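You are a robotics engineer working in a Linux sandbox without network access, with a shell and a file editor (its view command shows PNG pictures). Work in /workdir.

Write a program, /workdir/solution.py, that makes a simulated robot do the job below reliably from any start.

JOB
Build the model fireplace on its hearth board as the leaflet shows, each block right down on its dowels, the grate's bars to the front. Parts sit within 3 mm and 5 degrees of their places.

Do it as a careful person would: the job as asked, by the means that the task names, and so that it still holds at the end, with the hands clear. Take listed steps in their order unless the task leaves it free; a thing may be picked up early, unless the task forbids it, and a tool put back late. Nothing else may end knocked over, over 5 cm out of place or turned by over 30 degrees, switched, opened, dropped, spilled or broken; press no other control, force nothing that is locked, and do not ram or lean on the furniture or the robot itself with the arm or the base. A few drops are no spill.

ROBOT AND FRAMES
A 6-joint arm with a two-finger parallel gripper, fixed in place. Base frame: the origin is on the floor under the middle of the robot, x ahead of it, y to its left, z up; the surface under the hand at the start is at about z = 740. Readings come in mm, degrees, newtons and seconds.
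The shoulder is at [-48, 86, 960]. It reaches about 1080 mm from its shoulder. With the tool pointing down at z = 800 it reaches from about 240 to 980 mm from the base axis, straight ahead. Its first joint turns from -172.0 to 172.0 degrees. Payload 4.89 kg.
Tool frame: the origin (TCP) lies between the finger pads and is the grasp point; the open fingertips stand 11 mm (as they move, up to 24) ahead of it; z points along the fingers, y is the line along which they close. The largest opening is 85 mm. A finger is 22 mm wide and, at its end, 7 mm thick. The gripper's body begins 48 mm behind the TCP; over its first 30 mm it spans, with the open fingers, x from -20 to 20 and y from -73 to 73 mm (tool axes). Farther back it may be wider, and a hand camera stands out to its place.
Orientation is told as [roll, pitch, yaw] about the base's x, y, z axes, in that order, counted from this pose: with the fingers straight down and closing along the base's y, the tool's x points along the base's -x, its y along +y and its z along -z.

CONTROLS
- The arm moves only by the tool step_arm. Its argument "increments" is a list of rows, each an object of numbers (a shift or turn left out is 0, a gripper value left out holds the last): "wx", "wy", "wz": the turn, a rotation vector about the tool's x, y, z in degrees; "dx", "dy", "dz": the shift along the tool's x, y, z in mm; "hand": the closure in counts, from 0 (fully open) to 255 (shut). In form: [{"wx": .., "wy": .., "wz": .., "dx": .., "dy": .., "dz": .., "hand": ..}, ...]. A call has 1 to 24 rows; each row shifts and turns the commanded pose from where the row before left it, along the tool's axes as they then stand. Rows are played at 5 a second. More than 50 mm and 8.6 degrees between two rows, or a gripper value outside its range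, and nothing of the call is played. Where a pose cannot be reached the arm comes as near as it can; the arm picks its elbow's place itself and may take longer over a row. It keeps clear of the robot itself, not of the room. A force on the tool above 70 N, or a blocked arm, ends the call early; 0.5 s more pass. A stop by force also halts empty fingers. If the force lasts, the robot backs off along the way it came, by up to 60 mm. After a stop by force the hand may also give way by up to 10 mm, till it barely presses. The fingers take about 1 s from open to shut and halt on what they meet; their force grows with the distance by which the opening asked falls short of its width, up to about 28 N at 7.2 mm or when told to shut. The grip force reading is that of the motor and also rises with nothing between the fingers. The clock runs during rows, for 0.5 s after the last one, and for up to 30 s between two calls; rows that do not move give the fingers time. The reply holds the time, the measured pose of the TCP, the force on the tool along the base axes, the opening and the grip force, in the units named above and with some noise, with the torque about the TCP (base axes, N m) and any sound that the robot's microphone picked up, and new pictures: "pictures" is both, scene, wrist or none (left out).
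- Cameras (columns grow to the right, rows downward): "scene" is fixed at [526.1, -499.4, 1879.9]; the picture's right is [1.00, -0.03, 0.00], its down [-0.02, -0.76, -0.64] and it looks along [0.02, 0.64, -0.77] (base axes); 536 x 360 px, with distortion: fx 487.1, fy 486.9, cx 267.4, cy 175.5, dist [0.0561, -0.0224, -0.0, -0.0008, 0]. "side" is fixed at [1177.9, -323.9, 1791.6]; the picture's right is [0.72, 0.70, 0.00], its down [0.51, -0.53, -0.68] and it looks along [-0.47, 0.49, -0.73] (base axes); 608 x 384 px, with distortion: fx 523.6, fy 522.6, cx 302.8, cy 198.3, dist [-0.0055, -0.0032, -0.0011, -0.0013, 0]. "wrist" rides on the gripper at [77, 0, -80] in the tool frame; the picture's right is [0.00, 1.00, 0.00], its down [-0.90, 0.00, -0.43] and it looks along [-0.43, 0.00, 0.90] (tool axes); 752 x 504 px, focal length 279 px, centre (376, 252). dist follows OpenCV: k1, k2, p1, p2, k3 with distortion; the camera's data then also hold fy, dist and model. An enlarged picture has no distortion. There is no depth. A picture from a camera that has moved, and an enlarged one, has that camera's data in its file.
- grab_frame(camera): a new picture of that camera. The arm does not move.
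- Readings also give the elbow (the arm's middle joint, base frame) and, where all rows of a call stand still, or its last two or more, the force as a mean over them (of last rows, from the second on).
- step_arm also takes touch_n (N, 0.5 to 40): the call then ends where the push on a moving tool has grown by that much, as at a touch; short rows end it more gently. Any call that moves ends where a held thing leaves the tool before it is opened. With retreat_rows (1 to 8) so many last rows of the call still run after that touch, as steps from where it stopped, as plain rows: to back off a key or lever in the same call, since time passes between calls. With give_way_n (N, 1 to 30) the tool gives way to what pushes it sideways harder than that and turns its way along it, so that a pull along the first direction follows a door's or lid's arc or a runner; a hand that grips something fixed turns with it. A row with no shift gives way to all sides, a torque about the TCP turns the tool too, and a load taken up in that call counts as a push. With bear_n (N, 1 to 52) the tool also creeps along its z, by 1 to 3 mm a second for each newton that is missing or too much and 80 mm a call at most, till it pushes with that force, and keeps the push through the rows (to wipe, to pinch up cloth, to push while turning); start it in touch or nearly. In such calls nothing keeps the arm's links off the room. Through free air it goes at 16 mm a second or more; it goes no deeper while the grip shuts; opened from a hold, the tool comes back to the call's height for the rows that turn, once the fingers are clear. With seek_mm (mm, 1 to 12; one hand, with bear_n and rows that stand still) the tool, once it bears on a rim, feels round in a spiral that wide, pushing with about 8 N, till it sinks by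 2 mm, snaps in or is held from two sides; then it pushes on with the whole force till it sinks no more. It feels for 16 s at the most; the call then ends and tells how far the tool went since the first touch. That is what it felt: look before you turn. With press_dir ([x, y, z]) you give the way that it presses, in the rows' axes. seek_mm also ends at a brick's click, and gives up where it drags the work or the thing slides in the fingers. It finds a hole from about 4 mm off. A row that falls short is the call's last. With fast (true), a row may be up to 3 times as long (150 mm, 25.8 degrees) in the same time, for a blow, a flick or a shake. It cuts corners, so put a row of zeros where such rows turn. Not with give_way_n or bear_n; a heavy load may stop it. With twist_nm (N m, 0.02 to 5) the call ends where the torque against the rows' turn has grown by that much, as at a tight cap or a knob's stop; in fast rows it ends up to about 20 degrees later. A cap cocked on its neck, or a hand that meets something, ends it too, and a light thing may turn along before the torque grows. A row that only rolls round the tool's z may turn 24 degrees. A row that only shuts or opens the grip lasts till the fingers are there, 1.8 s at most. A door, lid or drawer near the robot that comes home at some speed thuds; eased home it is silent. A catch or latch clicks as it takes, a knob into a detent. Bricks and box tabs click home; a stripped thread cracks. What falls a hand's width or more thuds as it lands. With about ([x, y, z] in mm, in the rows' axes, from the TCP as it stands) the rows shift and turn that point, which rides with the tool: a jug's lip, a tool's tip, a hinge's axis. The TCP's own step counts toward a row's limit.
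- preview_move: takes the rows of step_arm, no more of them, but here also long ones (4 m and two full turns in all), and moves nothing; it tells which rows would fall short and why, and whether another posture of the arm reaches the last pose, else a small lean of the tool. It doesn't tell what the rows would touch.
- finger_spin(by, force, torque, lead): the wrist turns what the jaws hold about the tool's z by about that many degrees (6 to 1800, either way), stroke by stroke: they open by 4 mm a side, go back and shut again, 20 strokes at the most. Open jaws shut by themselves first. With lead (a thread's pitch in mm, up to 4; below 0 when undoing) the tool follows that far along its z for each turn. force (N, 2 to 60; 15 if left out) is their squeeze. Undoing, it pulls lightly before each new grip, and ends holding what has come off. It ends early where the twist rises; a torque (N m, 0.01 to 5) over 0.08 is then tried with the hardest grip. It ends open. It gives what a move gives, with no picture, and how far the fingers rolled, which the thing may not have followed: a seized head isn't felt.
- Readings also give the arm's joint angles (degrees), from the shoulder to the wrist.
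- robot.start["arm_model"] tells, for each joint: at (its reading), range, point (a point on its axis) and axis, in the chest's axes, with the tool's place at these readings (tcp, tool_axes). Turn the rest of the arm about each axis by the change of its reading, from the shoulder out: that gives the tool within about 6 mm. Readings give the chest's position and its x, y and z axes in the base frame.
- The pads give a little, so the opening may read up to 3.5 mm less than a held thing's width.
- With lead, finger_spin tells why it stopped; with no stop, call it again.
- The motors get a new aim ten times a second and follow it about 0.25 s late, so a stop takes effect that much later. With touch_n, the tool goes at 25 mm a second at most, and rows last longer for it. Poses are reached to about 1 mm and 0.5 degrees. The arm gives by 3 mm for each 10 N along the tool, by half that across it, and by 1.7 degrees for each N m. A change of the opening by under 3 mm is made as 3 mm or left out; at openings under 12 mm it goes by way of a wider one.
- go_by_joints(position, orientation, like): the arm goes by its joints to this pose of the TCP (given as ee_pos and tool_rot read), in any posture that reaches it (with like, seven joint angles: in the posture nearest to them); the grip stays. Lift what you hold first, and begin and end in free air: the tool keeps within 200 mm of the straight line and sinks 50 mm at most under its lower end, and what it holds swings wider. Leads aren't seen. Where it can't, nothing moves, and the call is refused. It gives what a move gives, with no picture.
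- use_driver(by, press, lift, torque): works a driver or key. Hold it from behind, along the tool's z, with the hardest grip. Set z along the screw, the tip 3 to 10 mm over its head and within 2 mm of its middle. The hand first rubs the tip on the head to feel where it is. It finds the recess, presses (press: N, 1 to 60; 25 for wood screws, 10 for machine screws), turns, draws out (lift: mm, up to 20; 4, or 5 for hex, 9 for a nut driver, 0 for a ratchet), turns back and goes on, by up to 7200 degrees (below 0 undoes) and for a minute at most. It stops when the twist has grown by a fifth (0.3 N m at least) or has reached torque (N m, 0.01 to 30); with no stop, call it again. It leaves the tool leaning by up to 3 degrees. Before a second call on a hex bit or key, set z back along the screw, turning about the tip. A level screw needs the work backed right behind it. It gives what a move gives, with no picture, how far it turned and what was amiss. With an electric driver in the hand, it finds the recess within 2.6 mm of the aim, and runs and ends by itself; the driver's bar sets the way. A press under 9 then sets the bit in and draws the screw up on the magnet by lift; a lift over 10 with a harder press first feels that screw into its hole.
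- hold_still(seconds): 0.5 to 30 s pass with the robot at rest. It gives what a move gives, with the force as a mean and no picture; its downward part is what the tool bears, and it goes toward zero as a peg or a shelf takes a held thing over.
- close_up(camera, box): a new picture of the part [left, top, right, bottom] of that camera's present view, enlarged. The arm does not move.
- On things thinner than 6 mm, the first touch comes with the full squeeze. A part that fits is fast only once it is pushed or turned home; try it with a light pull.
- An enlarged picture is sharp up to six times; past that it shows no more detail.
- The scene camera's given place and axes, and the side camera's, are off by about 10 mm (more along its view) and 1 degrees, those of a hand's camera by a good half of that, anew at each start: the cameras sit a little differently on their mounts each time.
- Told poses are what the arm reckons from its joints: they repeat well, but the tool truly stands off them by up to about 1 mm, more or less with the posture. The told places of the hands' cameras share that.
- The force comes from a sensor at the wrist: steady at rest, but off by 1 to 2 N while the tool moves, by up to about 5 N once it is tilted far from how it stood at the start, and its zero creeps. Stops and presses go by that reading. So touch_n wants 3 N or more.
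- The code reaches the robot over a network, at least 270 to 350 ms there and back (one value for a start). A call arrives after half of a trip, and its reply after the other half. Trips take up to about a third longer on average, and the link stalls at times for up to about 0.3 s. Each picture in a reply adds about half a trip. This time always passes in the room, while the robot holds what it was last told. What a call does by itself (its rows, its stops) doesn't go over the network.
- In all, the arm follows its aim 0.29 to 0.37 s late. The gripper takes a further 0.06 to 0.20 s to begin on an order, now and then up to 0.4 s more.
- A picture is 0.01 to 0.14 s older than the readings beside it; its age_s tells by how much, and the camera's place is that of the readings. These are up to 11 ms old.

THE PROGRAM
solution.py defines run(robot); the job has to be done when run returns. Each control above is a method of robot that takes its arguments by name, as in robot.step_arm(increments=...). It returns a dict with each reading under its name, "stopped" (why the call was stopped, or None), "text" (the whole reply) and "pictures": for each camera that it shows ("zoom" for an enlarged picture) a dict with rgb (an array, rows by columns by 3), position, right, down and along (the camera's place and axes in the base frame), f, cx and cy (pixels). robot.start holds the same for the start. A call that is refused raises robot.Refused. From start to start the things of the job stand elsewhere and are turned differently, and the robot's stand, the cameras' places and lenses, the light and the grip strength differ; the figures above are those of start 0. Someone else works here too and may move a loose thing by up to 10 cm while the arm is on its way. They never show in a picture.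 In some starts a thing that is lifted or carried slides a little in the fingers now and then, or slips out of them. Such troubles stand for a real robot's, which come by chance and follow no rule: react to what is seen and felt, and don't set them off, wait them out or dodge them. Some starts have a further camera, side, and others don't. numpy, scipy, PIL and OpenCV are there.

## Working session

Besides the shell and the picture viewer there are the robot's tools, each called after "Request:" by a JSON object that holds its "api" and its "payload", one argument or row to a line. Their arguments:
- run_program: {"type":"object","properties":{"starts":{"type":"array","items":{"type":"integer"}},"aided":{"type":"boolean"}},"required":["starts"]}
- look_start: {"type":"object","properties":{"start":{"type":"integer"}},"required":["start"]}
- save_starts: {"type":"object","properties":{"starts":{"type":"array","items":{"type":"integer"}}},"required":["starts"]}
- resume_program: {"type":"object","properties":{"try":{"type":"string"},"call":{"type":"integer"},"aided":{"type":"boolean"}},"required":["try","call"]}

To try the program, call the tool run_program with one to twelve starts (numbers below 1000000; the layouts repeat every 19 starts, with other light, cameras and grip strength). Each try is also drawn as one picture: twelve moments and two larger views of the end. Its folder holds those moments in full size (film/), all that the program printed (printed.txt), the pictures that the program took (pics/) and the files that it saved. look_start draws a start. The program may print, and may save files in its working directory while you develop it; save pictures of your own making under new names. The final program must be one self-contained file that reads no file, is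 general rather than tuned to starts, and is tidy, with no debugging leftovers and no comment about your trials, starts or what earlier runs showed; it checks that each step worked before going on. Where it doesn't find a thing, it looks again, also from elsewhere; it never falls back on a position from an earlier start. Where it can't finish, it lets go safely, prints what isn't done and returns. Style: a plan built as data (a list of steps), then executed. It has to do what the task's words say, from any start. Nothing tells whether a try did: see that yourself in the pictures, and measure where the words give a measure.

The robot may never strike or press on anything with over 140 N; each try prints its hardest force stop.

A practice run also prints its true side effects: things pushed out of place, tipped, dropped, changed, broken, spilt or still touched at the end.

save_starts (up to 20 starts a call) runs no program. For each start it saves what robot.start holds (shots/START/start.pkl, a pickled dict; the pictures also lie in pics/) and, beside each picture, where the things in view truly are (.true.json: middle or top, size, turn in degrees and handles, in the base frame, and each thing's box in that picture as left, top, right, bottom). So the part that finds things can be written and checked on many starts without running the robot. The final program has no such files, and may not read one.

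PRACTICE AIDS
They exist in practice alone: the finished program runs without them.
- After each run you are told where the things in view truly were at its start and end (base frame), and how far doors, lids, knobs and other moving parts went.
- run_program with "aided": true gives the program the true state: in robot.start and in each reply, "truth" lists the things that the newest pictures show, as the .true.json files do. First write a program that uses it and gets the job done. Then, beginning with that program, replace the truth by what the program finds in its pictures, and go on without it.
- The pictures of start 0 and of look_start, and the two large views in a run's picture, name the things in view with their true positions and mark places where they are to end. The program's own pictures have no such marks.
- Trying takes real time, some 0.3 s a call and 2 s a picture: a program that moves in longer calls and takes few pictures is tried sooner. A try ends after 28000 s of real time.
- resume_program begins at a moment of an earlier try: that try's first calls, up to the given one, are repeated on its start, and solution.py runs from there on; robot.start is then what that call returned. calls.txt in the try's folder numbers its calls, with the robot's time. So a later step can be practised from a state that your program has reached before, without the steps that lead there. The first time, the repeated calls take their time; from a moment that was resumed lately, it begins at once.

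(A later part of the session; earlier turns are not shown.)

```bash
cd /workdir
cat src/50_room.py
```

```text
# ---------------------------------------------------------------- ways through the room

OVER_LOOSE_PARTS = 125.0
CARRY_STEP = 25.0
WAYPOINTS = [(0.1, 0), (0.35, 0), (0.35, 0.5), (0.35, 1), (0.6, 0.6), (0.6, 1), (0.8, 1)]


class Room:
    """What is known to stand where, and the ways of the hand through it."""

    def __init__(self, kinematics):
        self.kinematics = kinematics
        self.table = self.walls = self.hearth = None
        self.fixtures, self.loose, self.barred = [], [], []
        self.caution = 1.0

    def changed(self, without, added=()):
        """The room as it would be with one loose part gone and others come."""
        room = copy.copy(self)
        room.loose = [t for t in self.loose if t is not without] + list(added)
        return room

    def things(self, *without):
        known = [self.table, self.walls, self.hearth] + self.fixtures + self.loose
        return [t for t in known if t is not None and t not in without]

    def obstacles(self, *without, berth=0.0):
        return Boxes.joined([t.boxes.grown(self.caution * t.kind.margin + berth * t.kind.berth)
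                             for t in self.things(*without)])

    def on_hearth(self, part):
        """Whether a loose part lies over the slab, or over what is built on it."""
        return part.boxes.lifts(SLAB.boxes.at(self.hearth.pose).grown(5)).max() > -np.inf

    def clearance(self, path, shape, obstacles):
        """The least room round the arm and a shape in the tool's frame, over some poses."""
        return Boxes.joined([self.kinematics.links(t) for t in path] + [shape.at(path)]).gap(obstacles)

    def is_free(self, at, shape, obstacles, margin=0.0):
        return self.kinematics.reaches(at) and self.clearance([at], shape, obstacles) > margin

    def is_barred(self, at):
        """Whether the hand has met something on its way to much the same pose."""
        return any(max(apart(at, other)) < 14 for other in self.barred)

    def hover(self, at, shape):
        """How far the tool has to rise from a pose to be free to travel; None if it can't."""
        boxes = Boxes.joined([self.kinematics.links(at), shape.at(at)])
        for berth in (1, 0.5):
            obstacles = self.obstacles(berth=berth)
            height = max(boxes.lifts(obstacles).max() + 2, 0) + 15 * (1 - berth)
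            if height < 200 and self.is_free(raised(at, height), shape, obstacles):
                return height
        return None

    def detours(self, a, b, floor):
        """Ways from a to b as lists of poses that keep over a height: low and straight ones first."""
        front = -self.table.pose[:3, 1]

        def lifted(t, height, back):
            inward = -unit(t[:3, 3] * [1, 1, 0])
            t = moved(t, front * back + [0, 0, max(height - t[2, 3], 0)])
            shifts = (moved(t, inward * pull) for pull in range(0, 200, 20))
            return next((s for s in shifts if self.kinematics.reaches(s)), t)

        def plumb(t):
            return tool_pose(t[:3, 3], tool_angles(t)[0])

        if min(a[2, 3], b[2, 3]) > floor or apart(a, b)[0] < 130:
            yield [b]
        level = max(a[2, 3], b[2, 3], floor)
        options = itertools.product((0, 30, 60, 100, 150, 210, 280), (0, 50, 110, 180))
        for up, back in sorted(options, key=lambda o: o[0] + 1.2 * o[1]):
            yield [lifted(a, level + up, 0), lifted(a, level + up, back),
                   lifted(b, level + up, back), lifted(b, level + up, 0), b]
            if back:
                yield [lifted(a, level + up, back), lifted(b, level + up, back), b]
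            if max(a[2, 2], b[2, 2]) > -0.9:
                yield [lifted(plumb(a), level + up, back), lifted(plumb(b), level + up, back), b]

    def route(self, a, b, shape):
        """A free path from a to b, high enough to pass a part that has been moved unseen; None if there is none."""
        for berth in (1, 0.5):
            obstacles = self.obstacles(berth=berth)
            least = min(0, *(self.clearance([t], shape, obstacles) for t in (a, b))) - 0.5
            for stops in self.detours(a, b, self.table.pose[2, 3] + OVER_LOOSE_PARTS):
                path = []
                for first, last in zip([a] + stops, stops):
                    leg = self.kinematics.sweep(first, last, step=35) if first is not last else []
                    if leg is None or self.clearance([first] + leg, shape, obstacles) < max(least, -15 * berth):
                        break
                    path += leg
                else:
                    return path
        return None

    @staticmethod
    def skims(ends, shape, obstacles):
        """Ways by one waypoint, each as low as the shape can pass, as rows for tool_poses."""
        share = np.linspace(0, 1, 16)[:, None]
        length = np.linalg.norm(ends[1, :2] - ends[0, :2])
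        ahead = unit(ends[1, :2] - ends[0, :2] + 1e-6)
        for (along, turned_by), aside in itertools.product(WAYPOINTS, range(-200, 201, 40)):
            via = np.r_[ends[0, :2] + along * length * ahead + aside * ahead[::-1] * [-1, 1],
                        (ends[0] + turned_by * (ends[1] - ends[0]))[2:]]
            stops = np.vstack([ends[0] + share * (via - ends[0]), via + share[1:] * (ends[1] - via)])
            lifts = shape.at(tool_poses(stops)).lifts(obstacles).reshape(len(stops), -1).max(1)
            needed = np.pad(stops[:, 2] + lifts + 2, 1, mode="edge")
            needed = np.max([needed[:-2], needed[1:-1], needed[2:]], axis=0)
            stops[:, 2] = np.maximum(needed, ends[:, 2].min() - 40)
            if stops[:, 2].max() < ends[:, 2].max() + 200:
                yield np.vstack([ends[0], stops, ends[1]])
                stops[len(share):, 2] = np.maximum(stops[len(share):, 2], ends[1, 2])
                yield np.vstack([ends[0], stops, ends[1]])

    def risk(self, stops, load):
        """What harm a part would do by falling, summed along a way."""
        middles = (stops[1:] + stops[:-1]) / 2
        boxes = load.at(tool_poses(middles))
        centres = boxes.poses[:, :3, 3].reshape(len(middles), -1, 3).mean(1)
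        harm = 1 + (centres[:, 2] - self.table.pose[2, 3]) / 40 + np.clip(70 - inside(self.table, centres), 0, 70) / 3
        others, hearth = self.loose + self.fixtures, [self.hearth]
        for things, within, weight in [(others, 12, 5), (others, 45, 1.5), (hearth, 12, 3), (hearth, 35, 1.5)]:
            if things:
                below = boxes.grown(within).lifts(Boxes.joined([t.boxes for t in things])) > -np.inf
                harm += weight * below.reshape(len(middles), -1).any(1)
        return harm @ self.kinematics.rows(stops, CARRY_STEP)

    def carry(self, a, b, hand, load):
        """A path for a held part that keeps low, and over the bare table where it can."""
        shape, ends = Boxes.joined([hand, load, CAMERA_HOUSING]), self.kinematics.span(a, b)
        ways = [(self.risk(stops, load) / berth ** 0.5, stops, berth) for berth in (1, 0.5)
                for stops in self.skims(ends, shape, self.obstacles(berth=berth))]
        for _, stops, berth in sorted(ways, key=lambda way: way[0]):
            path = self.kinematics.through(stops, CARRY_STEP)
            if path and self.clearance(path[1:], shape, self.obstacles(berth=0.4 * berth)) > 0:
                return path
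        return self.route(a, b, shape)


# ---------------------------------------------------------------- grasps

GRIP_PLAY, RELEASE_PLAY = 10, 7
WIDEST = 78.0
PAD = np.array([(x, 0, -z) for x in np.linspace(-10, 10, 9) for z in np.linspace(1, 25, 11)])
TILTS = [0] + [sign * tilt for tilt in (10, 20, 29, 37, 45, 53, 61) for sign in (1, -1)]
LEANS = [0] + [sign * lean for lean in (6, 11, 16, 21) for sign in (1, -1)]
MAKESHIFT = 12.0
DRAG = 8


@dataclass
class Grasp:
    """The tool's pose in a part's frame. If the hand leans as it grips, the part tips into line with it."""

    tool: np.ndarray
    width: float
    cost: float
    lean: float = 0.0

    @property
    def play(self):
        """How much wider than the part the fingers open to take it."""
        return GRIP_PLAY + round(abs(self.lean) / 3) if self.width else 0

    def hand(self, play=0):
        return hand_shape(round(self.width), min(round(self.width) + play, round(OPEN))).boxes

    def taking(self, part):
        return part.pose @ self.tool @ pose(z=11) @ pose(rx=self.lean) @ pose(z=-11)

    def stroke(self, part, target):
        """The shift of the fingertips that takes a part to a pose."""
        tip = apply(self.tool, [0, 0, tip_length(self.width)])
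        return apply(target, tip) - apply(part.pose, tip)


@dataclass
class Move:
    """How a part is taken, where it goes, how high the hand hovers at each end, and how hard it bears on it."""

    part: Thing
    grasp: Grasp
    target: np.ndarray
    lift: float
    drop: float
    cost: float
    press: float = 0.0


def pinches(part, axis, turn):
    """The ways to take a part across one of its axes; best with much pad on it and its end face in sight."""
    kind, at = part.kind, part.pose @ pose(rz=turn)
    width, across = kind.size[axis], at[:3, axis]
    if width > WIDEST or abs(across[2]) > 0.6:
        return
    frame = pose(*part.middle, rz=heading(across) - 90) @ pose(rx=np.degrees(np.arcsin(across[2])))
    half = apply(inverse(frame) @ at, corners(kind.body)).max(0)
    pitch, edge = (8, 9) if part.upright else (np.clip(half[0] / 4, 3, 8), -2)
    reach = max(int((half[0] - edge) // pitch), 0)
    lows = {max(2.2, 2 * half[2] - bite) - half[2] for bite in (26, 18, 12, 8)}
    leans = LEANS if half[2] > 3 * half[1] else [0]
    to_part, to_body = inverse(part.pose) @ frame, inverse(at) @ frame
    for side, tilt in itertools.product((0, 180), TILTS):
        slant = tool_pose((0, 0, 11 * abs(np.sin(np.radians(tilt)))), side, tilt)
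        for along, low in itertools.product(pitch * np.arange(-reach, reach + 1), lows):
            tip = moved(slant, [along, 0, low])
            pad = apply(to_body @ tip, PAD)
            touching = ((pad > kind.body[0]) & (pad < kind.body[1])).all(1)
            if touching.mean() > (0.18 if part.upright else 0.12):
                lever = abs(apply(tip, PAD[touching])[:, 0].mean())
                ahead = along * (-1 if side else 1)
                unseen = 0 if half[0] + ahead < 50 else 1 if half[0] - ahead < 95 else 1.5
                cost = touching.mean() ** -0.5 + lever / 25 + abs(tilt) / 20 + (tilt / 40) ** 2 + unseen
                for lean in leans:
                    yield Grasp(to_part @ tip @ pose(z=-tip_length(width)), width, cost + abs(lean) / 5, lean)


def by_dowels(part):
    """The ways to take the lintel by its two dowels, where the hand can't get across it."""
    for side, tilt in itertools.product((90, -90), TILTS):
        height = part.kind.size[2] + 0.4 + 11 * abs(np.sin(np.radians(tilt)))
        corner = 11 * np.sign(tilt) * np.cos(np.radians(tilt))
        tip = pose(rz=side) @ tool_pose((corner, 0, height), 0, tilt)
        yield Grasp(tip @ pose(z=-tip_length(33)), 33, MAKESHIFT + abs(tilt) / 20)


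def grasps(part):
    """The ways to take a part as it stands, the firmest first."""
    turns = (0, 30, 60) if part.kind.round and part.upright else (0,)
    found = [g for turn in turns for axis in range(3) for g in pinches(part, axis, turn)]
    if part.kind is LINTEL and part.upright:
        found += by_dowels(part)
    return sorted(found, key=lambda g: g.cost)


def hanging(kind, held):
    """Boxes round a part in the fingers, with room for it to slide down in them."""
    return kind.boxes.at([held, pose(z=min(kind.size[2] / 4, 12)) @ held])


def over_table(room, poses, hand):
    """Which of the tool's poses point down enough, and keep the hand off the table."""
    boxes = Boxes.joined([hand, CAMERA_HOUSING]).at(poses)
    lowest = boxes.poses[:, 2, 3] - (np.abs(boxes.poses[:, 2, :3]) * boxes.halves).sum(1)
    return (poses[:, 2, 2] < -0.45) & (lowest.reshape(len(poses), -1).min(1) > room.table.pose[2, 3] + 2)


def approach(room, part, at, grasp, play):
    """The cost and the height of a straight way down to a part; None if there is none."""
    hand = grasp.hand(play)
    if not over_table(room, at[None], hand)[0] or not room.kinematics.reaches(at) or room.is_barred(at):
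        return None
    obstacles = room.obstacles(room.table)
    if room.kinematics.links(at).gap(room.table.boxes) < 2 or room.clearance([at], hand, obstacles) < 1.2:
        return None
    laden = Boxes.joined([hand, hanging(part.kind, inverse(grasp.tool))])
    heights = [room.hover(at, laden), room.changed(None, [part]).hover(at, hand)]
    if None in heights:
        return None
    gap = room.clearance([raised(at, h) for h in np.arange(9, max(heights), 15)], hand, obstacles)
    return (5 / min(gap, 14), max(heights)) if gap >= 1.2 else None


def plan_move(room, part, targets, limit=np.inf):
    """The best way to take a part and put it at one of the targets, given with their costs."""
    best, rest = None, room.changed(part)
    ends = np.reshape([t for _, t in targets], (-1, 4, 4))
    for grasp in grasps(part) if targets else []:
        if grasp.cost + 0.7 >= (best.cost if best else limit):
            break
        at = grasp.taking(part)
        fingers = hand_shape(round(grasp.width) + 2, round(grasp.width) + GRIP_PLAY).boxes
        usable = list(itertools.compress(targets, over_table(room, ends @ grasp.tool, grasp.hand(RELEASE_PLAY))))
        way = [raised(part.pose @ grasp.tool, height) for height in (0, 10, 20, 30)]
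        if not usable or not room.kinematics.reaches(at) or fingers.at(way).gap(part.boxes) <= 0:
            continue
        pick = approach(rest, part, at, grasp, grasp.play)
        for extra, target in usable if pick else []:
            twist = np.ptp(room.kinematics.span(at, target @ grasp.tool)[:, 3]) / 400
            cost, least = grasp.cost + pick[0] + extra + twist, best.cost if best else limit
            put = cost + 0.35 < least and approach(rest, Thing(part.kind, target), target @ grasp.tool,
                                                   grasp, RELEASE_PLAY)
            if put and cost + put[0] < least:
                best = Move(part, grasp, target, pick[1], put[1], cost + put[0])
    return best


def turns_to_go(kind, at):
    """How many quarter turns in the fingers it takes to stand a part up."""
    if abs(at[2, 2]) > 0.7:
        return 0 if at[2, 2] > 0 else 2
    return 1 if kind.size[int(abs(at[2, 0]) > 0.7)] <= WIDEST else 2


def spots(room, part, rests, count=6):
    """Roomy places all over the table for a part to lie in given ways, with their costs; near ones first."""
    grid = apply(room.table.pose, [(x, y, 0) for x in range(-560, 561, 30) for y in range(-180, 181, 30)])
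    reach = np.linalg.norm(grid - room.kinematics.origin, axis=1)
    grid = grid[(reach > 430) & (reach < 850) & (inside(room.table, grid) > 70)]
    obstacles, found = room.obstacles(part, room.table), []
    for rest, turn in itertools.product(rests, range(-135, 181, 45)):
        targets = [moved(pose(rz=turn) @ rest, point) for point in grid]
        gaps = np.array([part.kind.boxes.at(t).gap(obstacles, 90) for t in targets])
        costs = np.linalg.norm(grid - part.middle, axis=1) / 250 + 30 / np.maximum(gaps, 1) + abs(turn) / 250
        costs[gaps < 20] = np.inf
        for _ in range(count):
            best = costs.argmin()
            if np.isfinite(costs[best]):
                found.append((costs[best], targets[best]))
            costs[np.linalg.norm(grid - grid[best], axis=1) < 100] = np.inf
    return sorted(found, key=lambda f: f[0])


def plan_next(room, part, places):
    """The move that brings a part to one of its places or, as it lies, a quarter turn nearer upright."""
    if part.upright:
        return plan_move(room, part, places, MAKESHIFT)
    better = [rest for rest in part.kind.all_rests if np.abs(rest[2, :3]).max() > 0.999
              and turns_to_go(part.kind, rest) < max(turns_to_go(part.kind, part.pose), 1)]
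    return plan_move(room, part, spots(room, part, better))


def plan_aside(room, part, places):
    """The move that takes a part out of the way, onto the table."""
    targets = [spot for spot in spots(room, part, lying(part.kind, part.pose)[:1])
               if apart(spot[1], part.pose)[0] > 90]
    return plan_next(room, part, []) or plan_move(room, part, targets)


def plan_shift(room, part, places):
    """The move that lays a part somewhere else, as it is, so that its next move can be made."""
    targets = spots(room, part, lying(part.kind, part.pose)[:1], 5)
    while move := plan_move(room, part, targets):
        there = Thing(part.kind, move.target)
        if plan_next(room.changed(part, [there]), there, places):
            return move
        targets = [(cost, target) for cost, target in targets if target is not move.target]
    return None


def slides(room, part, start, turns):
    """Where a part could slide to from a pose, at some angles to its length, and be easier to take; the best first."""
    body, obstacles = Boxes.of(part.kind.body).grown(-2).at(start), room.obstacles(part, room.table)
    ring = np.array([apply(pose(rz=turn), [radius, 0, 0]) for radius in (12, 24, 36) for turn in range(0, 360, 30)])
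    things = [thing.boxes for thing in room.things(part, room.table)]
    gaps = [min(body.gap(boxes), 0) for boxes in things]

    def is_free(shift):
        return all(body.at(pose(*shift)).gap(boxes) > gap - 1.5 for boxes, gap in zip(things, gaps))

    def cost(shift):
        middle = part.middle + shift
        blocked = body.at([pose(*point) for point in shift + ring]).lifts(obstacles) > 0
        remote = max(np.linalg.norm(middle - room.kinematics.origin) - 850, 70 - inside(room.table, middle), 0)
        fall = np.ptp(ground([room.table, room.hearth], [part.middle, middle + 6 * unit(shift)]))
        return blocked.mean() + (remote + fall) / 100 + np.linalg.norm(shift) / 20 / max(40, *part.kind.size)

    found = [np.zeros(3)] if apart(start, part.pose)[1] > 8 and not any(gaps) else []
    ways = [pose(rz=heading(start[:, 0]) + turn)[:3, 0] for turn in turns]
    ends = [min([np.zeros(3), *itertools.takewhile(is_free, np.outer(np.arange(10, 320, 10), way))], key=cost)
            for way in ways]
    found += [shift for shift in sorted(ends, key=cost)[:6] if cost(shift) < cost(np.zeros(3)) - 0.03]
    tries = sum(np.linalg.norm(at[:3, 3] - part.middle) < max(part.kind.size) / 2 + 40 for at in room.barred)
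    return [moved(start, shift) for shift in np.roll(found, -tries, axis=0)]


def touches(part, points):
    """The ways to set the shut fingertips at one of some points."""
    for tilt, point, back, yaw in itertools.product(TILTS[:9], points, (0, 6, 11), range(0, 360, 30)):
        tip = tool_pose(point, heading(part.pose[:, 0]) + yaw, tilt)
        at = raised(tip, 11 * abs(np.sin(np.radians(tilt)))) @ pose(x=back, z=-tip_length(0))
        yield Grasp(inverse(part.pose) @ at, 0, 0.0)


def plan_stroke(room, part, ways, targets, press):
    """The first of some ways to touch a part from which the hand is free to take it to one of the targets."""
    rest = room.changed(part)
    rest.caution = 0.0
    for grasp in ways if targets else []:
        at = grasp.taking(part)
        start = approach(rest, part, at, grasp, 0)
        for target in targets if start else []:
            stroke = grasp.stroke(part, target)
            paths = [room.kinematics.sweep(moved(at, stroke * [0, 0, sunk]), moved(at, stroke * [1, 1, sunk]), 10)
                     for sunk in (0, 1)]
            if all(path and rest.clearance(path, grasp.hand(), rest.obstacles()) > 1.2 for path in paths):
                drop = rest.hover(paths[1][-1], grasp.hand())
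                if drop is not None:
                    return Move(part, grasp, target, start[1], max(drop, 30), 0.0, press)
    return None


def plan_push(room, part, places):
    """The move that pushes a long part by its end, as it lies or leans, out from between other things."""
    length, *section = part.kind.size
    if length < WIDEST or abs(part.pose[2, 0]) > 0.3:
        return None
    across = part.pose[:3, 1 + np.argmax(section)] * max(section)
    for target in slides(room, part, part.pose, [end + aside for end in (0, 180) for aside in (0, 3, -3, 7, -7)]):
        ahead = unit((target - part.pose)[:3, 3])
        points = [part.middle - ahead * (length / 2 + 20) + share * across - [0, 0, 3]
                  for share in (0, 0.2, -0.2, 0.4, -0.4)]
        ways = (way for way in touches(part, points) if way.hand().at(way.taking(part)).gap(part.boxes) > 2
                and way.hand().at(moved(way.taking(part), 20 * ahead)).gap(part.boxes) < -4)
        if apart(target, part.pose)[0] > 40 and (move := plan_stroke(room, part, ways, [target], 0)):
            return move
    return None


def plan_drag(room, part, places):
    """The move that draws a part, under the fingertips, away from what it lies or leans against."""
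    kind, middle = part.kind, part.kind.body.mean(0)
    upward = max(np.vstack([np.diag(kind.size), -np.diag(kind.size)]) / 2,
                 key=lambda half: part.pose[2, :3] @ half / np.linalg.norm(half) ** 1.4)
    level = next((way for way in lying(kind, part.pose) if way[2, :3] @ unit(upward) > 0.9), None)
    if level is None:
        return None
    level = moved(level, [*apply(part.pose, middle - upward)[:2], part.points[:, 2].min()])
    face = [(0, size / 2 - 12, 12 - size / 2) if size > 60 and not up else (up,) for size, up in zip(kind.size, upward)]
    points = apply(part.pose, middle + list(itertools.product(*face)))
    ways = touches(part, points[np.abs(points[:, 2] - points[0, 2]) < 30])
    return plan_stroke(room, part, ways, slides(room, part, level, range(0, 360, 10)), DRAG)
```

```bash
cd /workdir && cat src/60_scout.py
```

```text
# ---------------------------------------------------------------- looking round

TABLE_TOP = 740.0
OVERHEAD = 345.0
PLUMB = -11.0
BIG_FIRST = [PANEL, BREAST, PIER, WIDE, SLIM, LINTEL, COPING, RACK, GRATE, POT]


class Scout:
    """Moves the hand through free air, takes pictures, and keeps the room up to date."""

    def __init__(self, robot):
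        self.robot, self.arm, self.camera = robot, Arm(robot), Camera()
        self.room = Room(self.arm.kinematics)
        self.frame = np.array(robot.start["pictures"]["wrist"]["rgb"].shape[1::-1])
        self.lens = self.rig = self.handled = None
        self.done, self.rounds, self.calibrated, self.fresh = [], 0, False, False

    def hand(self):
        return hand_shape(round(self.arm.width), round(self.arm.width))

    def shape(self):
        return self.hand().boxes

    def travel(self, target):
        self.arm.follow(self.room.route(self.arm.aim, target, self.shape()))

    def picture(self, middle=(0.5, 0.5), share=1.0):
        size = self.frame * np.clip(share, 0.2, 1)
        corner = np.clip(self.frame * middle - size / 2, 0, self.frame - size)
        part = [int(v) for v in np.r_[corner, corner + size]]
        return self.robot.close_up(camera="wrist", box=part)["pictures"]["zoom"]

    def look(self, points=None):
        """A view of the given points, or else of all that lies before the fingers."""
        middle, share = (0.5, 0.0), 2 / 3
        if points is not None:
            self.lens.told = self.arm.at @ self.rig
            pixels = np.clip(self.lens.pixels(points) / self.frame, 0, 1)
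            middle, share = (pixels.min(0) + pixels.max(0)) / 2, np.ptp(pixels, axis=0).max() + 0.1
        return View(self.camera, self.picture(middle, share), Thing(self.hand(), self.arm.at))

    def visit(self, poses):
        """Go to the first of the poses that is free; False if none is."""
        room, shape = self.room, self.shape()
        for at in poses:
            path = room.is_free(at, shape, room.obstacles(berth=1)) and room.route(self.arm.aim, at, shape)
            if path:
                self.arm.follow(path)
                return True
        return False

    def facing(self, point, yaw, pitch=0, roll=0, distance=220):
        """Poses from which the camera faces a point, nearest first; yaw counts from the table's back."""
        slant = tool_pose((0, 0, 0), heading(self.room.table.pose[:, 1]) + yaw, pitch, roll)
        return [moved(slant, point - apply(slant, CAMERA + np.array([-0.2, 0, 0.98]) * (distance + more)))
                for more in (0, 30, 60, 100, 150)]

    def overview(self):
        """Pictures from high up, in a fan before the robot."""
        pictures = []
        go = self.travel if self.room.table else self.arm.go
        if not self.room.table:
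            go(raised(self.arm.aim, TABLE_TOP + OVERHEAD + 15 - self.arm.aim[2, 3]))
        bearings = (0, 30, 60) if heading(self.arm.aim[:, 3]) < 30 else (60, 30, 0)
        for bearing in bearings:
            place = apply(pose(rz=bearing), [560, 0, TABLE_TOP + OVERHEAD + 15])
            go(tool_pose(place, bearing))
            pictures.append((self.picture(), self.arm.at))
        self.camera.learn_wood([p for p, _ in pictures])
        views = [View(self.camera, p, Thing(self.hand(), at)) for p, at in pictures]
        self.lens, self.rig = copy.copy(views[-1]), inverse(self.arm.at) @ views[-1].told
        return views

    def scan(self):
        """Views from high up, all along the table."""
        table, views = self.room.table, []
        stations = [(-0.38, -0.1, 1), (-0.27, 0.2, 1), (-0.15, -0.1, 1), (0, 0, 1), (0, 0, -1),
                    (0.14, -0.1, -1), (0.27, 0.2, -1), (0.38, 0, -1)]
        for along, back, side in stations:
            at = table.pose @ tool_pose([along * table.kind.size[0], back * table.kind.size[1], OVERHEAD],
                                        90 + 90 * side)
            inward = -unit(at[:3, 3] * [1, 1, 0])
            poses = [moved(at, inward * pull) for pull in range(0, 300, 15)]
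            if self.visit(t for t in poses if self.arm.kinematics.reaches(t, 15)):
                if self.arm.width > 3:
                    self.arm.set_width(0)
                views.append(self.look())
        return views

    def inspect(self, point):
        """Close views of a point from all round, from other sides in each round."""
        views = []
        for side in np.arange(-135, 180, 90) + 30 * (self.rounds % 3 - 1):
            ways = [way for slant in (35, 25, 12) for way in
                    [(side, PLUMB + slant, 0), (side + 90, PLUMB, -slant), (side - 90, PLUMB, slant)]]
            if self.visit(t for way in ways for t in self.facing(point, *way, distance=190)[:3]):
                views.append(self.look(point + corners(box(-70, 70, -70, 70, 0, 60))))
        return views

    def settle_in(self):
        """Find the table and the hearth, and calibrate the camera on the hearth."""
        room = self.room
        wide = self.overview()
        room.table, room.walls = find_table(wide, TABLE_TOP)
        views = self.scan()
        room.hearth = first_sight(self.camera, wide + views, room.table)
        room.table, room.walls = find_table(views, TABLE_TOP)
        self.survey(wide + views, [])
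        close = []
        for yaw, pitch, roll in [(0, 0, -20), (-80, 0, 0), (0, 22, 0), (0, -10, 0), (80, 0, 0), (0, 0, 20)]:
            if self.visit(self.facing(raised(room.hearth.pose, SLAB_TOP)[:3, 3], yaw, pitch, roll)):
                close.append(self.look())
        sure = calibrate(self.camera, wide + views + close, room.hearth, [room.table], 3)
        note("calibrated", None, None, sure, [10 * support(outlines([v], room.hearth, [room.table], 1.5), room.hearth, 0.9) for v in wide + views + close])
        if sure < SURE or len(close) < 3:
            raise Trouble("the camera could not be calibrated")
        room.table, room.walls = find_table(views, room.hearth.pose[2, 3])
        self.calibrated = True
        return wide + views

    def adopt(self, survey):
        room, found = self.room, survey.known[3:]
        room.loose = [t for t in found if t.kind in BIG_FIRST]
        room.fixtures = [t for t in found if t.kind not in BIG_FIRST] + survey.clutter()
        note("survey", survey.views, None, len(room.loose), [10 * t.sure for t in found])

    def survey(self, views, kinds):
        """Find the parts that stand upright on the table, and what else is there."""
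        room = self.room
        likely = [t for t in room.loose + room.fixtures if t is not self.handled]
        likely += [t for t in [self.handled] if t and t.upright]
        survey = Survey(views, [room.table, room.walls, room.hearth], likely)
        survey.find_fixtures()
        for kind in sorted(kinds, key=BIG_FIRST.index):
            survey.match(kind, survey.guesses(kind), CLEAR)
        self.adopt(survey)
        return survey

    def search(self, survey, missing, last):
        """Look closely for parts that lie in any way: first where the views hint at one, then all over the hearth."""
        hearth, visited = self.room.hearth, []
        hints = [survey.grid.outline(blob)[0][:3, 3] for blob in survey.leftovers(1)[:5]]
        hints += [survey.locate(kind, near) for kind in missing for near in (last, hearth.middle)]
        others = [last, *apply(hearth.pose, list(itertools.product((-110, 0, 110), (-45, 45), [0])))]
        for places in (hints, others):
            for place in sorted(places, key=lambda place: np.hypot(*(place - last)[:2])):
                if missing and all(np.hypot(*(place - other)[:2]) > 35 for other in visited):
                    visited.append(place)
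                    place = np.r_[place[:2], ground(survey.known[:1] + survey.known[2:], [place])]
                    survey.add(self.inspect(place))
                    for kind in list(missing):
                        survey.propose(kind, place)
                        if survey.match(kind, [], CLEAR, 5):
                            missing.remove(kind)
            missing = [kind for kind in missing if not survey.match(kind, [], FAINT, 5)]
        self.adopt(survey)

    def take_stock(self, kinds):
        """Find everything on the table anew. What was last handled may lie in any way."""
        room = self.room
        doubtful = [self.handled.kind] if self.handled else []
        if self.calibrated:
            views = self.scan()
            guess = find_hearth(views, room.table, hearth_with(self.done))
            room.hearth, _ = fit(best_views(views, guess.middle, 4), guess, [room.table])
        else:
            views = self.settle_in()
        survey = self.survey(views, (Counter(kinds) - Counter(doubtful)).elements())
        missing = (Counter(kinds) - Counter(t.kind for t in room.loose)).elements()
        if len(room.loose) < len(kinds):
            self.search(survey, sorted(missing, key=BIG_FIRST.index), (self.handled or room.hearth).middle)
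        self.fresh, self.rounds = True, self.rounds + 1

    def look_out(self, at):
        """From high over a pose, make sure that nothing has been moved since the last survey."""
        poses = (raised(at, self.room.table.pose[2, 3] + height - at[2, 3]) for height in range(260, 120, -20))
        fresh, self.fresh = self.fresh, False
        if self.visit(poses):
            view = View(self.camera, self.picture(), Thing(self.hand(), self.arm.at))
            strange = cv2.morphologyEx(view.unexplained(self.room.things()), cv2.MORPH_OPEN, disc(9))
            note("lookout", view, self.room.hearth, strange.sum(), [b.sum() for b in blobs(strange, 20)])
            if blobs(strange, 100) and not fresh:
                raise Trouble("something has been moved")
```

```bash
cd /workdir && python3 tmp/sum.py runs/037_start352 | tail -12 | cut -c1-900; python3 tmp/sum.py runs/037_start348 | tail -3 | cut -c1-1200; grep -n "def right_way_up" -A22 src/4*.py; grep -n "SURE\b.*=\|FAINT.*=" src/4*.py
```

```text
c299 left pier: p3:1.8 p12:0.3 PRESS20 [-0.5, -0.2]
c331 right pier.: p3:2.1 p12:0.0 PRESS20 [-0.4, -0.3]
c363 wall panel held#131 0.75 (-0.2 -0.1 1.6)  [0.1 -0.5 1.0] y 0 t 1 AWKWARD wall panel#132 0.0 [-93.2, 118.5, 0.0, -0.0, -0.0, -178.2] TROUBLE fall S#134:5/6.7 fallen wall panel#135 0.84 [7.9, 0.0, -10.0, -0.1] S#136:6/6.7
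c400 wall panel (shift) PRE#139 0.66 dragged#140 0.0 [51.3, -47.0, 0.0, -1.1, 1.4, 0.7] S#141:5/7.2 fallen wall panel#142 0.66 [5.4, -1.1, -9.9, 0.4] S#143:6/6.5
c427 wall panel (shift) PRE#146 0.64 dragged#147 0.0 [205.4, -220.3, 0.0, -0.3, 0.3, -0.1] S#148:5/6.8 fallen wall panel#149 0.65 [5.9, 0.0, 10.0, -0.4] fallen wall panel#150 0.76 [7.5, -0.0, 10.0, 0.2] S#151:6/6.8
c469 wall panel (shift)...: stand 0.6
c492 wall panel (shift) held#168 0.71 (0.0 0.0 0.0)  [-3.1 -0.1 2.1] y 0 t 180.... stand 3.4
c513 wall panel !stop c524: stopped in row 8: LEFT; the commanded pose is now the measured one [454. -9 TROUBLE stopped in row 8: the held thing left the  S#180:5/7.1 fallen wall panel#181 0.81 [7.3, 0.0, 0.0, -10.0] S#182:6/7.1
c555 wall panel (shift) held#188 0.65 (-2.1 8.6 11.4)  [-1.7 0.1 -11.2] y 45 t 90... stand 1.0
c576 wall panel (shift) held#198 0.8 (0.0 0.0 0.0)  [-1.8 0.7 1.8] y 0 t 0..... stand 2.2
c598 wall panel held#210 0.73 (-0.4 0.5 3.0)  [-0.0 0.5 0.4] y 0 t 3.... p3:75.9@0.0,1.6 held#217 0.75 (-1.0 1.7 3.0)  [1.3 1.1 -1.0] y 1 t 1.....: p3:5.5@0.0,0.2 p12:5.3@0.0,0.2 p20:5.4@0.0,0.2..... p3:5.5@0.0,1.2 p12:5.3@0.0,1.2 p20:5.3@0.0,1.2.: p3:5.3@0.0,-0.8 p12:5.2@0.0,-0.8 p20:5.1@0.0,-0.8: p3:5.7@0.0,2.2 p12:5.5@0.0,2.2 p20:5.5@0.0,2.2 TROUBLE the wall panel does not go down into its p held#245 0.45 (2.6 -8.4 -15.2)  [0.5 1.8 4.3] y 0 t 23 !stop c658: stopped in row 7: LEFT; the commanded pose is now the measured one [ 43. 10 TROUBLE stopped in row 7: the held thing left the  S#247:5/6.8 fallen wall panel#248 0.71 [6.8, 0.0, 0.0, 10.0] S#249:6/6.8
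c681 wall panel LOOK#251 [590.0] held#255 0.86 (0.0 0.0 0.0)  [0.5 1.6 0.4] y -0 t 0..: p3:72.3@0.0,1.6 held#261 0.84 (0.0 0.0 0.0)  [1.7 1.0 0.7] y 0 t 0..: p3:3.1@0.0,0.2 p12:-0.0@0.0,0.2 PRESS20 [-0.3, 0.0]
c541 grate (shift)..: stand 0.1
c561 grate (shift): stand 0.4
c580 grate..: stand -0.0 TROUBLE a chimney breast is not in sight S#163:8/5.6 fallen chimney breast#164 0.1 [0.3, -7.3, 1.7, 6.6] fallen chimney breast#165 0.27 [1.5, -1.1, 0.7, 9.9] fallen chimney breast#166 0.0 [1.3, -4.7, -1.4, 8.7] fallen chimney breast#167 0.19 [0.5, -0.7, -1.4, -9.9] fallen chimney breast#168 0.0 [0.0, -5.1, -8.3, 2.1] fallen chimney breast#169 0.26 [0.7, -9.9, 1.1, 1.2] fallen chimney breast#170 0.2 [0.4, 2.7, -1.1, -9.6] fallen chimney breast#171 0.0 [0.0, -1.0, 4.5, 8.9] fallen chimney breast#172 1.0 [0.0, 5.5, -7.5, 3.7] S#173:8/5.6 TROUBLE a chimney breast is not in sight S#175:8/5.6 fallen chimney breast#176 0.38 [1.5, -10.0, -0.8, 0.4] fallen chimney breast#177 0.29 [2.7, -0.3, 0.1, 10.0] fallen chimney breast#178 0.32 [0.0, -4.8, 7.1, -5.1] fallen chimney breast#179 0.07 [0.0, 5.5, -3.9, 7.4] fallen chimney breast#180 0.18 [0.8, -5.6, 0.2, 8.3] fallen chimney breast#181 0.45 [0.0, -8.6, 3.2, 4.0] fallen chimney breast#182 0.17 [1.3, 0.0, 2.9, 9.6] fallen chimney breast#183 0.33 [0.0, 9.7, -2.2, 0.4] fallen chimney breast#184 0.0 [0.0, -7.4, 6.4, -1.8] S#185:8/5.6 TROUBLE a chimney breast is not in sight S#187:8/5.9
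src/40_vision.py:250:def right_way_up(views, ways, others):
src/40_vision.py-251-    """Of some ways for a part to fill one space, the one whose holes and dowels the views bear out best."""
src/40_vision.py-252-    counts = [tally(outlines(views, way, others, 1.5), way, 0.9) for way in ways]
src/40_vision.py-253-    return ways[np.argmax([3 * near - due for near, due in counts])]
src/40_vision.py-254-
src/40_vision.py-255-
src/40_vision.py-256-def solve(errors, spread, softness):
src/40_vision.py-257-    """Robust Gauss-Newton for a few numbers, each held near zero by its spread."""
src/40_vision.py-258-    values = np.zeros(len(spread))
src/40_vision.py-259-    for _ in range(5):
src/40_vision.py-260-        now = errors(values)
src/40_vision.py-261-        slope = np.stack([(errors(values + step) - now) / 1e-3 for step in 1e-3 * np.eye(len(spread))], 1)
src/40_vision.py-262-        weight = 1 / (softness ** 2 + now ** 2)
src/40_vision.py-263-        hold = 1 / np.square(spread)
src/40_vision.py-264-        values -= np.linalg.solve((slope.T * weight) @ slope + np.diag(hold),
src/40_vision.py-265-                                  (slope.T * weight) @ now + hold * values)
src/40_vision.py-266-    return values
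src/40_vision.py-267-
src/40_vision.py-268-
src/40_vision.py-269-LEVEL = (10, 10, 0, 0, 0, 15)
src/40_vision.py-270-ANYHOW = (3, 3, 3, 3, 3, 3)
src/40_vision.py-271-
src/40_vision.py-272-
src/45_search.py:3:GLIMPSE, FAINT, SURE, CLEAR = 0.3, 0.42, 0.5, 0.6
src/45_search.py:259:    def match(self, kind, guesses, least=SURE, count=3, reaches=(6, 3, 1.5, 1)):
```

```bash
cd /workdir && sed -n '/^18[1-9]/,$p' runs/037_start352/log.txt | cut -c1-200 | grep -v settle; python3 tmp/sum.py runs/037_start348 | tail -7 | head -4| cut -c1-1500
```

```text
181 c555 fallen wall panel 0.81 [7.3, 0.0, 0.0, -10.0] true-est(tool) [0.4, 1.3, 0.3] yaw 0 tilt 180
182 c555 survey     6.00 [9.8, 7.1, 7.1, 7.2, 8.5, 8.9, 8.5, 7.3] 
183 c555 == wall panel 0.00 [-0.0, 29.0, 180.0, -4.3, 0.0, -0.5, 43.0, 108.4, 0.0, 0.0, -10.0] 
184 c557 lookout    0.00 [] 
185 c560 pre        0.84 [0.0, 0.2, 0.0, 0.0, -0.0, 0.0, 20.0] true-est(tool) [0.6, 0.8, 0.8] yaw 0 tilt 180
186 c563 grip       0.10 [0.3, -0.4, -0.5, -0.0, -0.1, -0.1] 
187 c564 gripped    0.00 [] true-est(tool) [0.5, 0.4, 1.0] yaw 0 tilt 180
188 c568 held       0.65 [-2.1, 0.0, 8.6, 0.0, 11.4, 0.0] true-est(tool) [-1.7, 0.1, -11.2] yaw 45 tilt 90
192 c574 stand      1.00 [1.0] 
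193 c576 == wall panel 0.00 [0.0, -61.0, 0.0, 66.0, 0.0, 42.5, 43.3, 73.4, 10.0, -0.0, 0.0] 
194 c579 lookout    0.00 [] 
195 c582 pre        0.81 [-0.0, -0.5, 4.1, -0.5, 0.0, -0.0, 20.0] true-est(tool) [-1.0, -0.1, 2.2] yaw -89 tilt 90
196 c585 grip       0.10 [-0.1, 0.1, -0.2, -0.0, -0.0, -0.0] 
197 c586 gripped    0.00 [] true-est(tool) [-1.4, 0.3, 1.5] yaw 2 tilt 90
198 c589 held       0.80 [0.0, 0.0, 0.0, 0.0, 0.0, 0.0] true-est(tool) [-1.8, 0.7, 1.8] yaw 0 tilt 0
204 c596 stand      1.00 [2.2] 
205 c598 == wall panel 1.00 [0.0, -0.0, 0.0, -48.0, 0.0, 75.7, 43.0, 113.5, 0.0, 0.0, 10.0] 
206 c600 lookout    0.00 [] 
207 c603 pre        0.90 [-0.0, -0.2, 0.0, 0.0, 0.0, -0.1, 20.0] true-est(tool) [0.8, 0.2, 0.4] yaw 0 tilt 0
208 c606 grip       0.10 [-0.4, -0.3, 0.5, 0.0, -0.3, -0.3] 
209 c607 gripped    0.00 [] true-est(tool) [0.8, -0.0, 0.5] yaw 0 tilt 0
210 c610 held       0.73 [-0.4, 0.0, 0.5, 0.0, 3.0, 0.0] true-est(tool) [-0.0, 0.5, 0.4] yaw 0 tilt 3
211 c611 hearth     0.65 [-0.1, -0.1, 0.0, 0.0, 0.0, -0.3] true-est(tool) [0.3, 0.8, 0.7] yaw 0 tilt 0
216 c618 push       3.00 [75.9, 0.0, 1.6, 76.3] 
217 c619 held       0.75 [-1.0, 0.0, 1.7, 0.0, 3.0, 0.0] true-est(tool) [1.3, 1.1, -1.0] yaw 1 tilt 1
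224 c627 push       3.00 [5.5, 0.0, 0.2, 5.6] 
225 c628 push       12.00 [5.3, 0.0, 0.2, 5.4] 
226 c629 push       20.00 [5.4, 0.0, 0.2, 5.5] 
232 c637 push       3.00 [5.5, 0.0, 1.2, 5.5] 
233 c638 push       12.00 [5.3, 0.0, 1.2, 5.3] 
234 c639 push       20.00 [5.3, 0.0, 1.2, 5.5] 
237 c644 push       3.00 [5.3, 0.0, -0.8, 5.4] 
238 c645 push       12.00 [5.2, 0.0, -0.8, 5.3] 
239 c646 push       20.00 [5.1, 0.0, -0.8, 5.5] 
241 c650 push       3.00 [5.7, 0.0, 2.2, 5.9] 
242 c651 push       12.00 [5.5, 0.0, 2.2, 5.7] 
243 c652 push       20.00 [5.5, 0.0, 2.2, 5.7] 
244 c653 TROUBLE the wall panel does not go down into its place 0.00 [] 
245 c657 held       0.45 [2.6, 0.0, -8.4, 0.0, -15.2, 0.0] true-est(tool) [0.5, 1.8, 4.3] yaw 0 tilt 23
    stop c658: stopped in row 7: the held thing left the tool; the commanded pose is now the measured one [ 43. 102.  71.]
246 c658 TROUBLE stopped in row 7: the held thing left the tool; the commanded pose is now the measured one 0.00 [] 
247 c676 survey     5.00 [9.4, 7.2, 6.8, 6.9, 8.6, 8.7, 8.7] 
248 c681 fallen wall panel 0.71 [6.8, 0.0, 0.0, 10.0] true-est(tool) [-0.0, 0.1, 0.9] yaw 0 tilt 0
249 c681 survey     6.00 [9.4, 7.2, 6.8, 6.9, 8.6, 8.7, 8.7, 6.8] 
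250 c681 == wall panel 1.00 [0.0, -0.0, 0.0, -48.0, -0.0, 75.7, 43.0, 113.5, 0.0, 0.0, 10.0] 
251 c683 lookout    590.00 [590.0] 
252 c686 pre        0.89 [0.6, -0.5, 0.0, 0.0, 0.0, -0.0, 20.0] true-est(tool) [0.9, 0.6, 0.4] yaw 0 tilt 0
253 c689 grip       0.10 [0.4, 0.1, 0.1, 0.3, 0.1, -0.0] 
254 c690 gripped    0.00 [] true-est(tool) [1.0, 0.5, 0.3] yaw 0 tilt 0
255 c693 held       0.86 [0.0, 0.0, 0.0, 0.0, 0.0, 0.0] true-est(tool) [0.5, 1.6, 0.4] yaw -0 tilt 0
256 c694 hearth     0.55 [0.2, -0.0, 0.0, 0.0, 0.0, -0.0] true-est(tool) [0.5, 0.6, 0.7] yaw 0 tilt 0
260 c700 push       3.00 [72.3, 0.0, 1.6, 72.3] 
261 c701 held       0.84 [0.0, 0.0, 0.0, 0.0, 0.0, 0.0] true-est(tool) [1.7, 1.0, 0.7] yaw 0 tilt 0
265 c706 push       3.00 [3.1, 0.0, 0.2, 3.2] 
266 c707 push       12.00 [-0.0, 0.0, 0.2, 0.1] 
267 c710 placed     1.00 [-0.0, 0.3, 0.0, 0.0, 0.0, 0.1, 20.0] true-est(tool) [1.3, 1.2, 0.4] yaw -0 tilt 0
268 c720 press      20.00 [-0.3, 0.0] 
c187 right log ra.: stand 0.3
c208 chimney brea !stop c220: stopped in row 11: LEFT; the commanded pose is now the measured one [220. - TROUBLE stopped in row 11: the held thing left the S#74:8/5.7 fallen chimney breast#75 0.07 [0.3, -9.1, 2.1, 3.7] fallen chimney breast#76 0.36 [1.0, -9.8, -1.4, -1.6] fallen chimney breast#77 0.23 [2.4, 0.7, -0.5, 10.0] fallen chimney breast#78 0.13 [0.6, -9.9, -0.9, -0.8] fallen chimney breast#79 0.0 [0.0, -1.9, -7.6, -6.2] fallen chimney breast#80 0.42 [0.7, 2.8, 1.3, 9.5] fallen chimney breast#81 0.28 [0.7, 0.3, -2.2, -9.7] fallen chimney breast#82 0.11 [1.0, -4.7, -7.6, -4.4] fallen chimney breast#83 0.53 [0.0, 2.7, -8.6, -4.4] S#84:8/5.7 PLACED#85 0.16 [0.5, 0.0, 16.3, 6.1] TROUBLE the grate is not to be seen in its place S#87:8/5.4 fallen chimney breast#88 0.07 [0.0, -4.1, 1.7, 9.0] fallen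 fire grate#89 0.73 [7.0, 0.1, 4.1, -9.1] fallen chimney breast#90 0.42 [1.7, 9.5, -0.5, 3.2] fallen chimney breast#91 0.3 [2.9, -0.3, -0.1, 10.0] fallen chimney breast#92 0.11 [0.4, 2.8, -0.9, 9.6] fallen chimney breast#93 0.0 [0.0, -0.5, -9.5, 3.2] fallen chimney breast#94 0.44 [1.4, -9.7, 1.7, 1.8] fallen chimney breast#95 0.31 [0.5, -2.0, -2.9, 9.4] fallen chimney breast#96 0.0 [0.0, 1.7, -6.5, -7.4] fallen chimney breast#97 0.0 [0.0, 0.2, -10.0, 0.2] S#98:9/5.4
c411 grate (shift) dragged#104 8.0 [-142.6, 129.8, 0.0, 0.1, -1.5, 10.6] S#105:8/6.0 fallen chimney breast#106 0.0 [0.9, 6.1, -1.2, -7.8] fallen fire grate#107 0.86 [8.3, -0.1, 4.2, -9.1] fallen chimney breast#108 0.27 [0.4, -4.9, -8.4, -2.2] fallen chimney breast#109 0.1 [0.4, 8.6, 5.0, 1.4] fallen chimney breast#110 0.25 [2.1, 0.9, -1.7, 9.8] fallen chimney breast#111 0.22 [0.0, -3.2, 4.7, 8.2] fallen chimney breast#112 0.0 [0.0, -5.4, -6.3, 5.6] fallen chimney breast#113 0.0 [0.0, 9.7, 0.2, 2.2] fallen chimney breast#114 0.0 [0.0, -0.9, -9.3, 3.6] fallen chimney breast#115 0.23 [0.4, 1.1, 0.3, -9.9] fallen chimney breast#116 0.0 [0.7, -8.8, 4.7, -0.0] S#117:9/6.0
c517 grate (shift)....... stand -0.4
```

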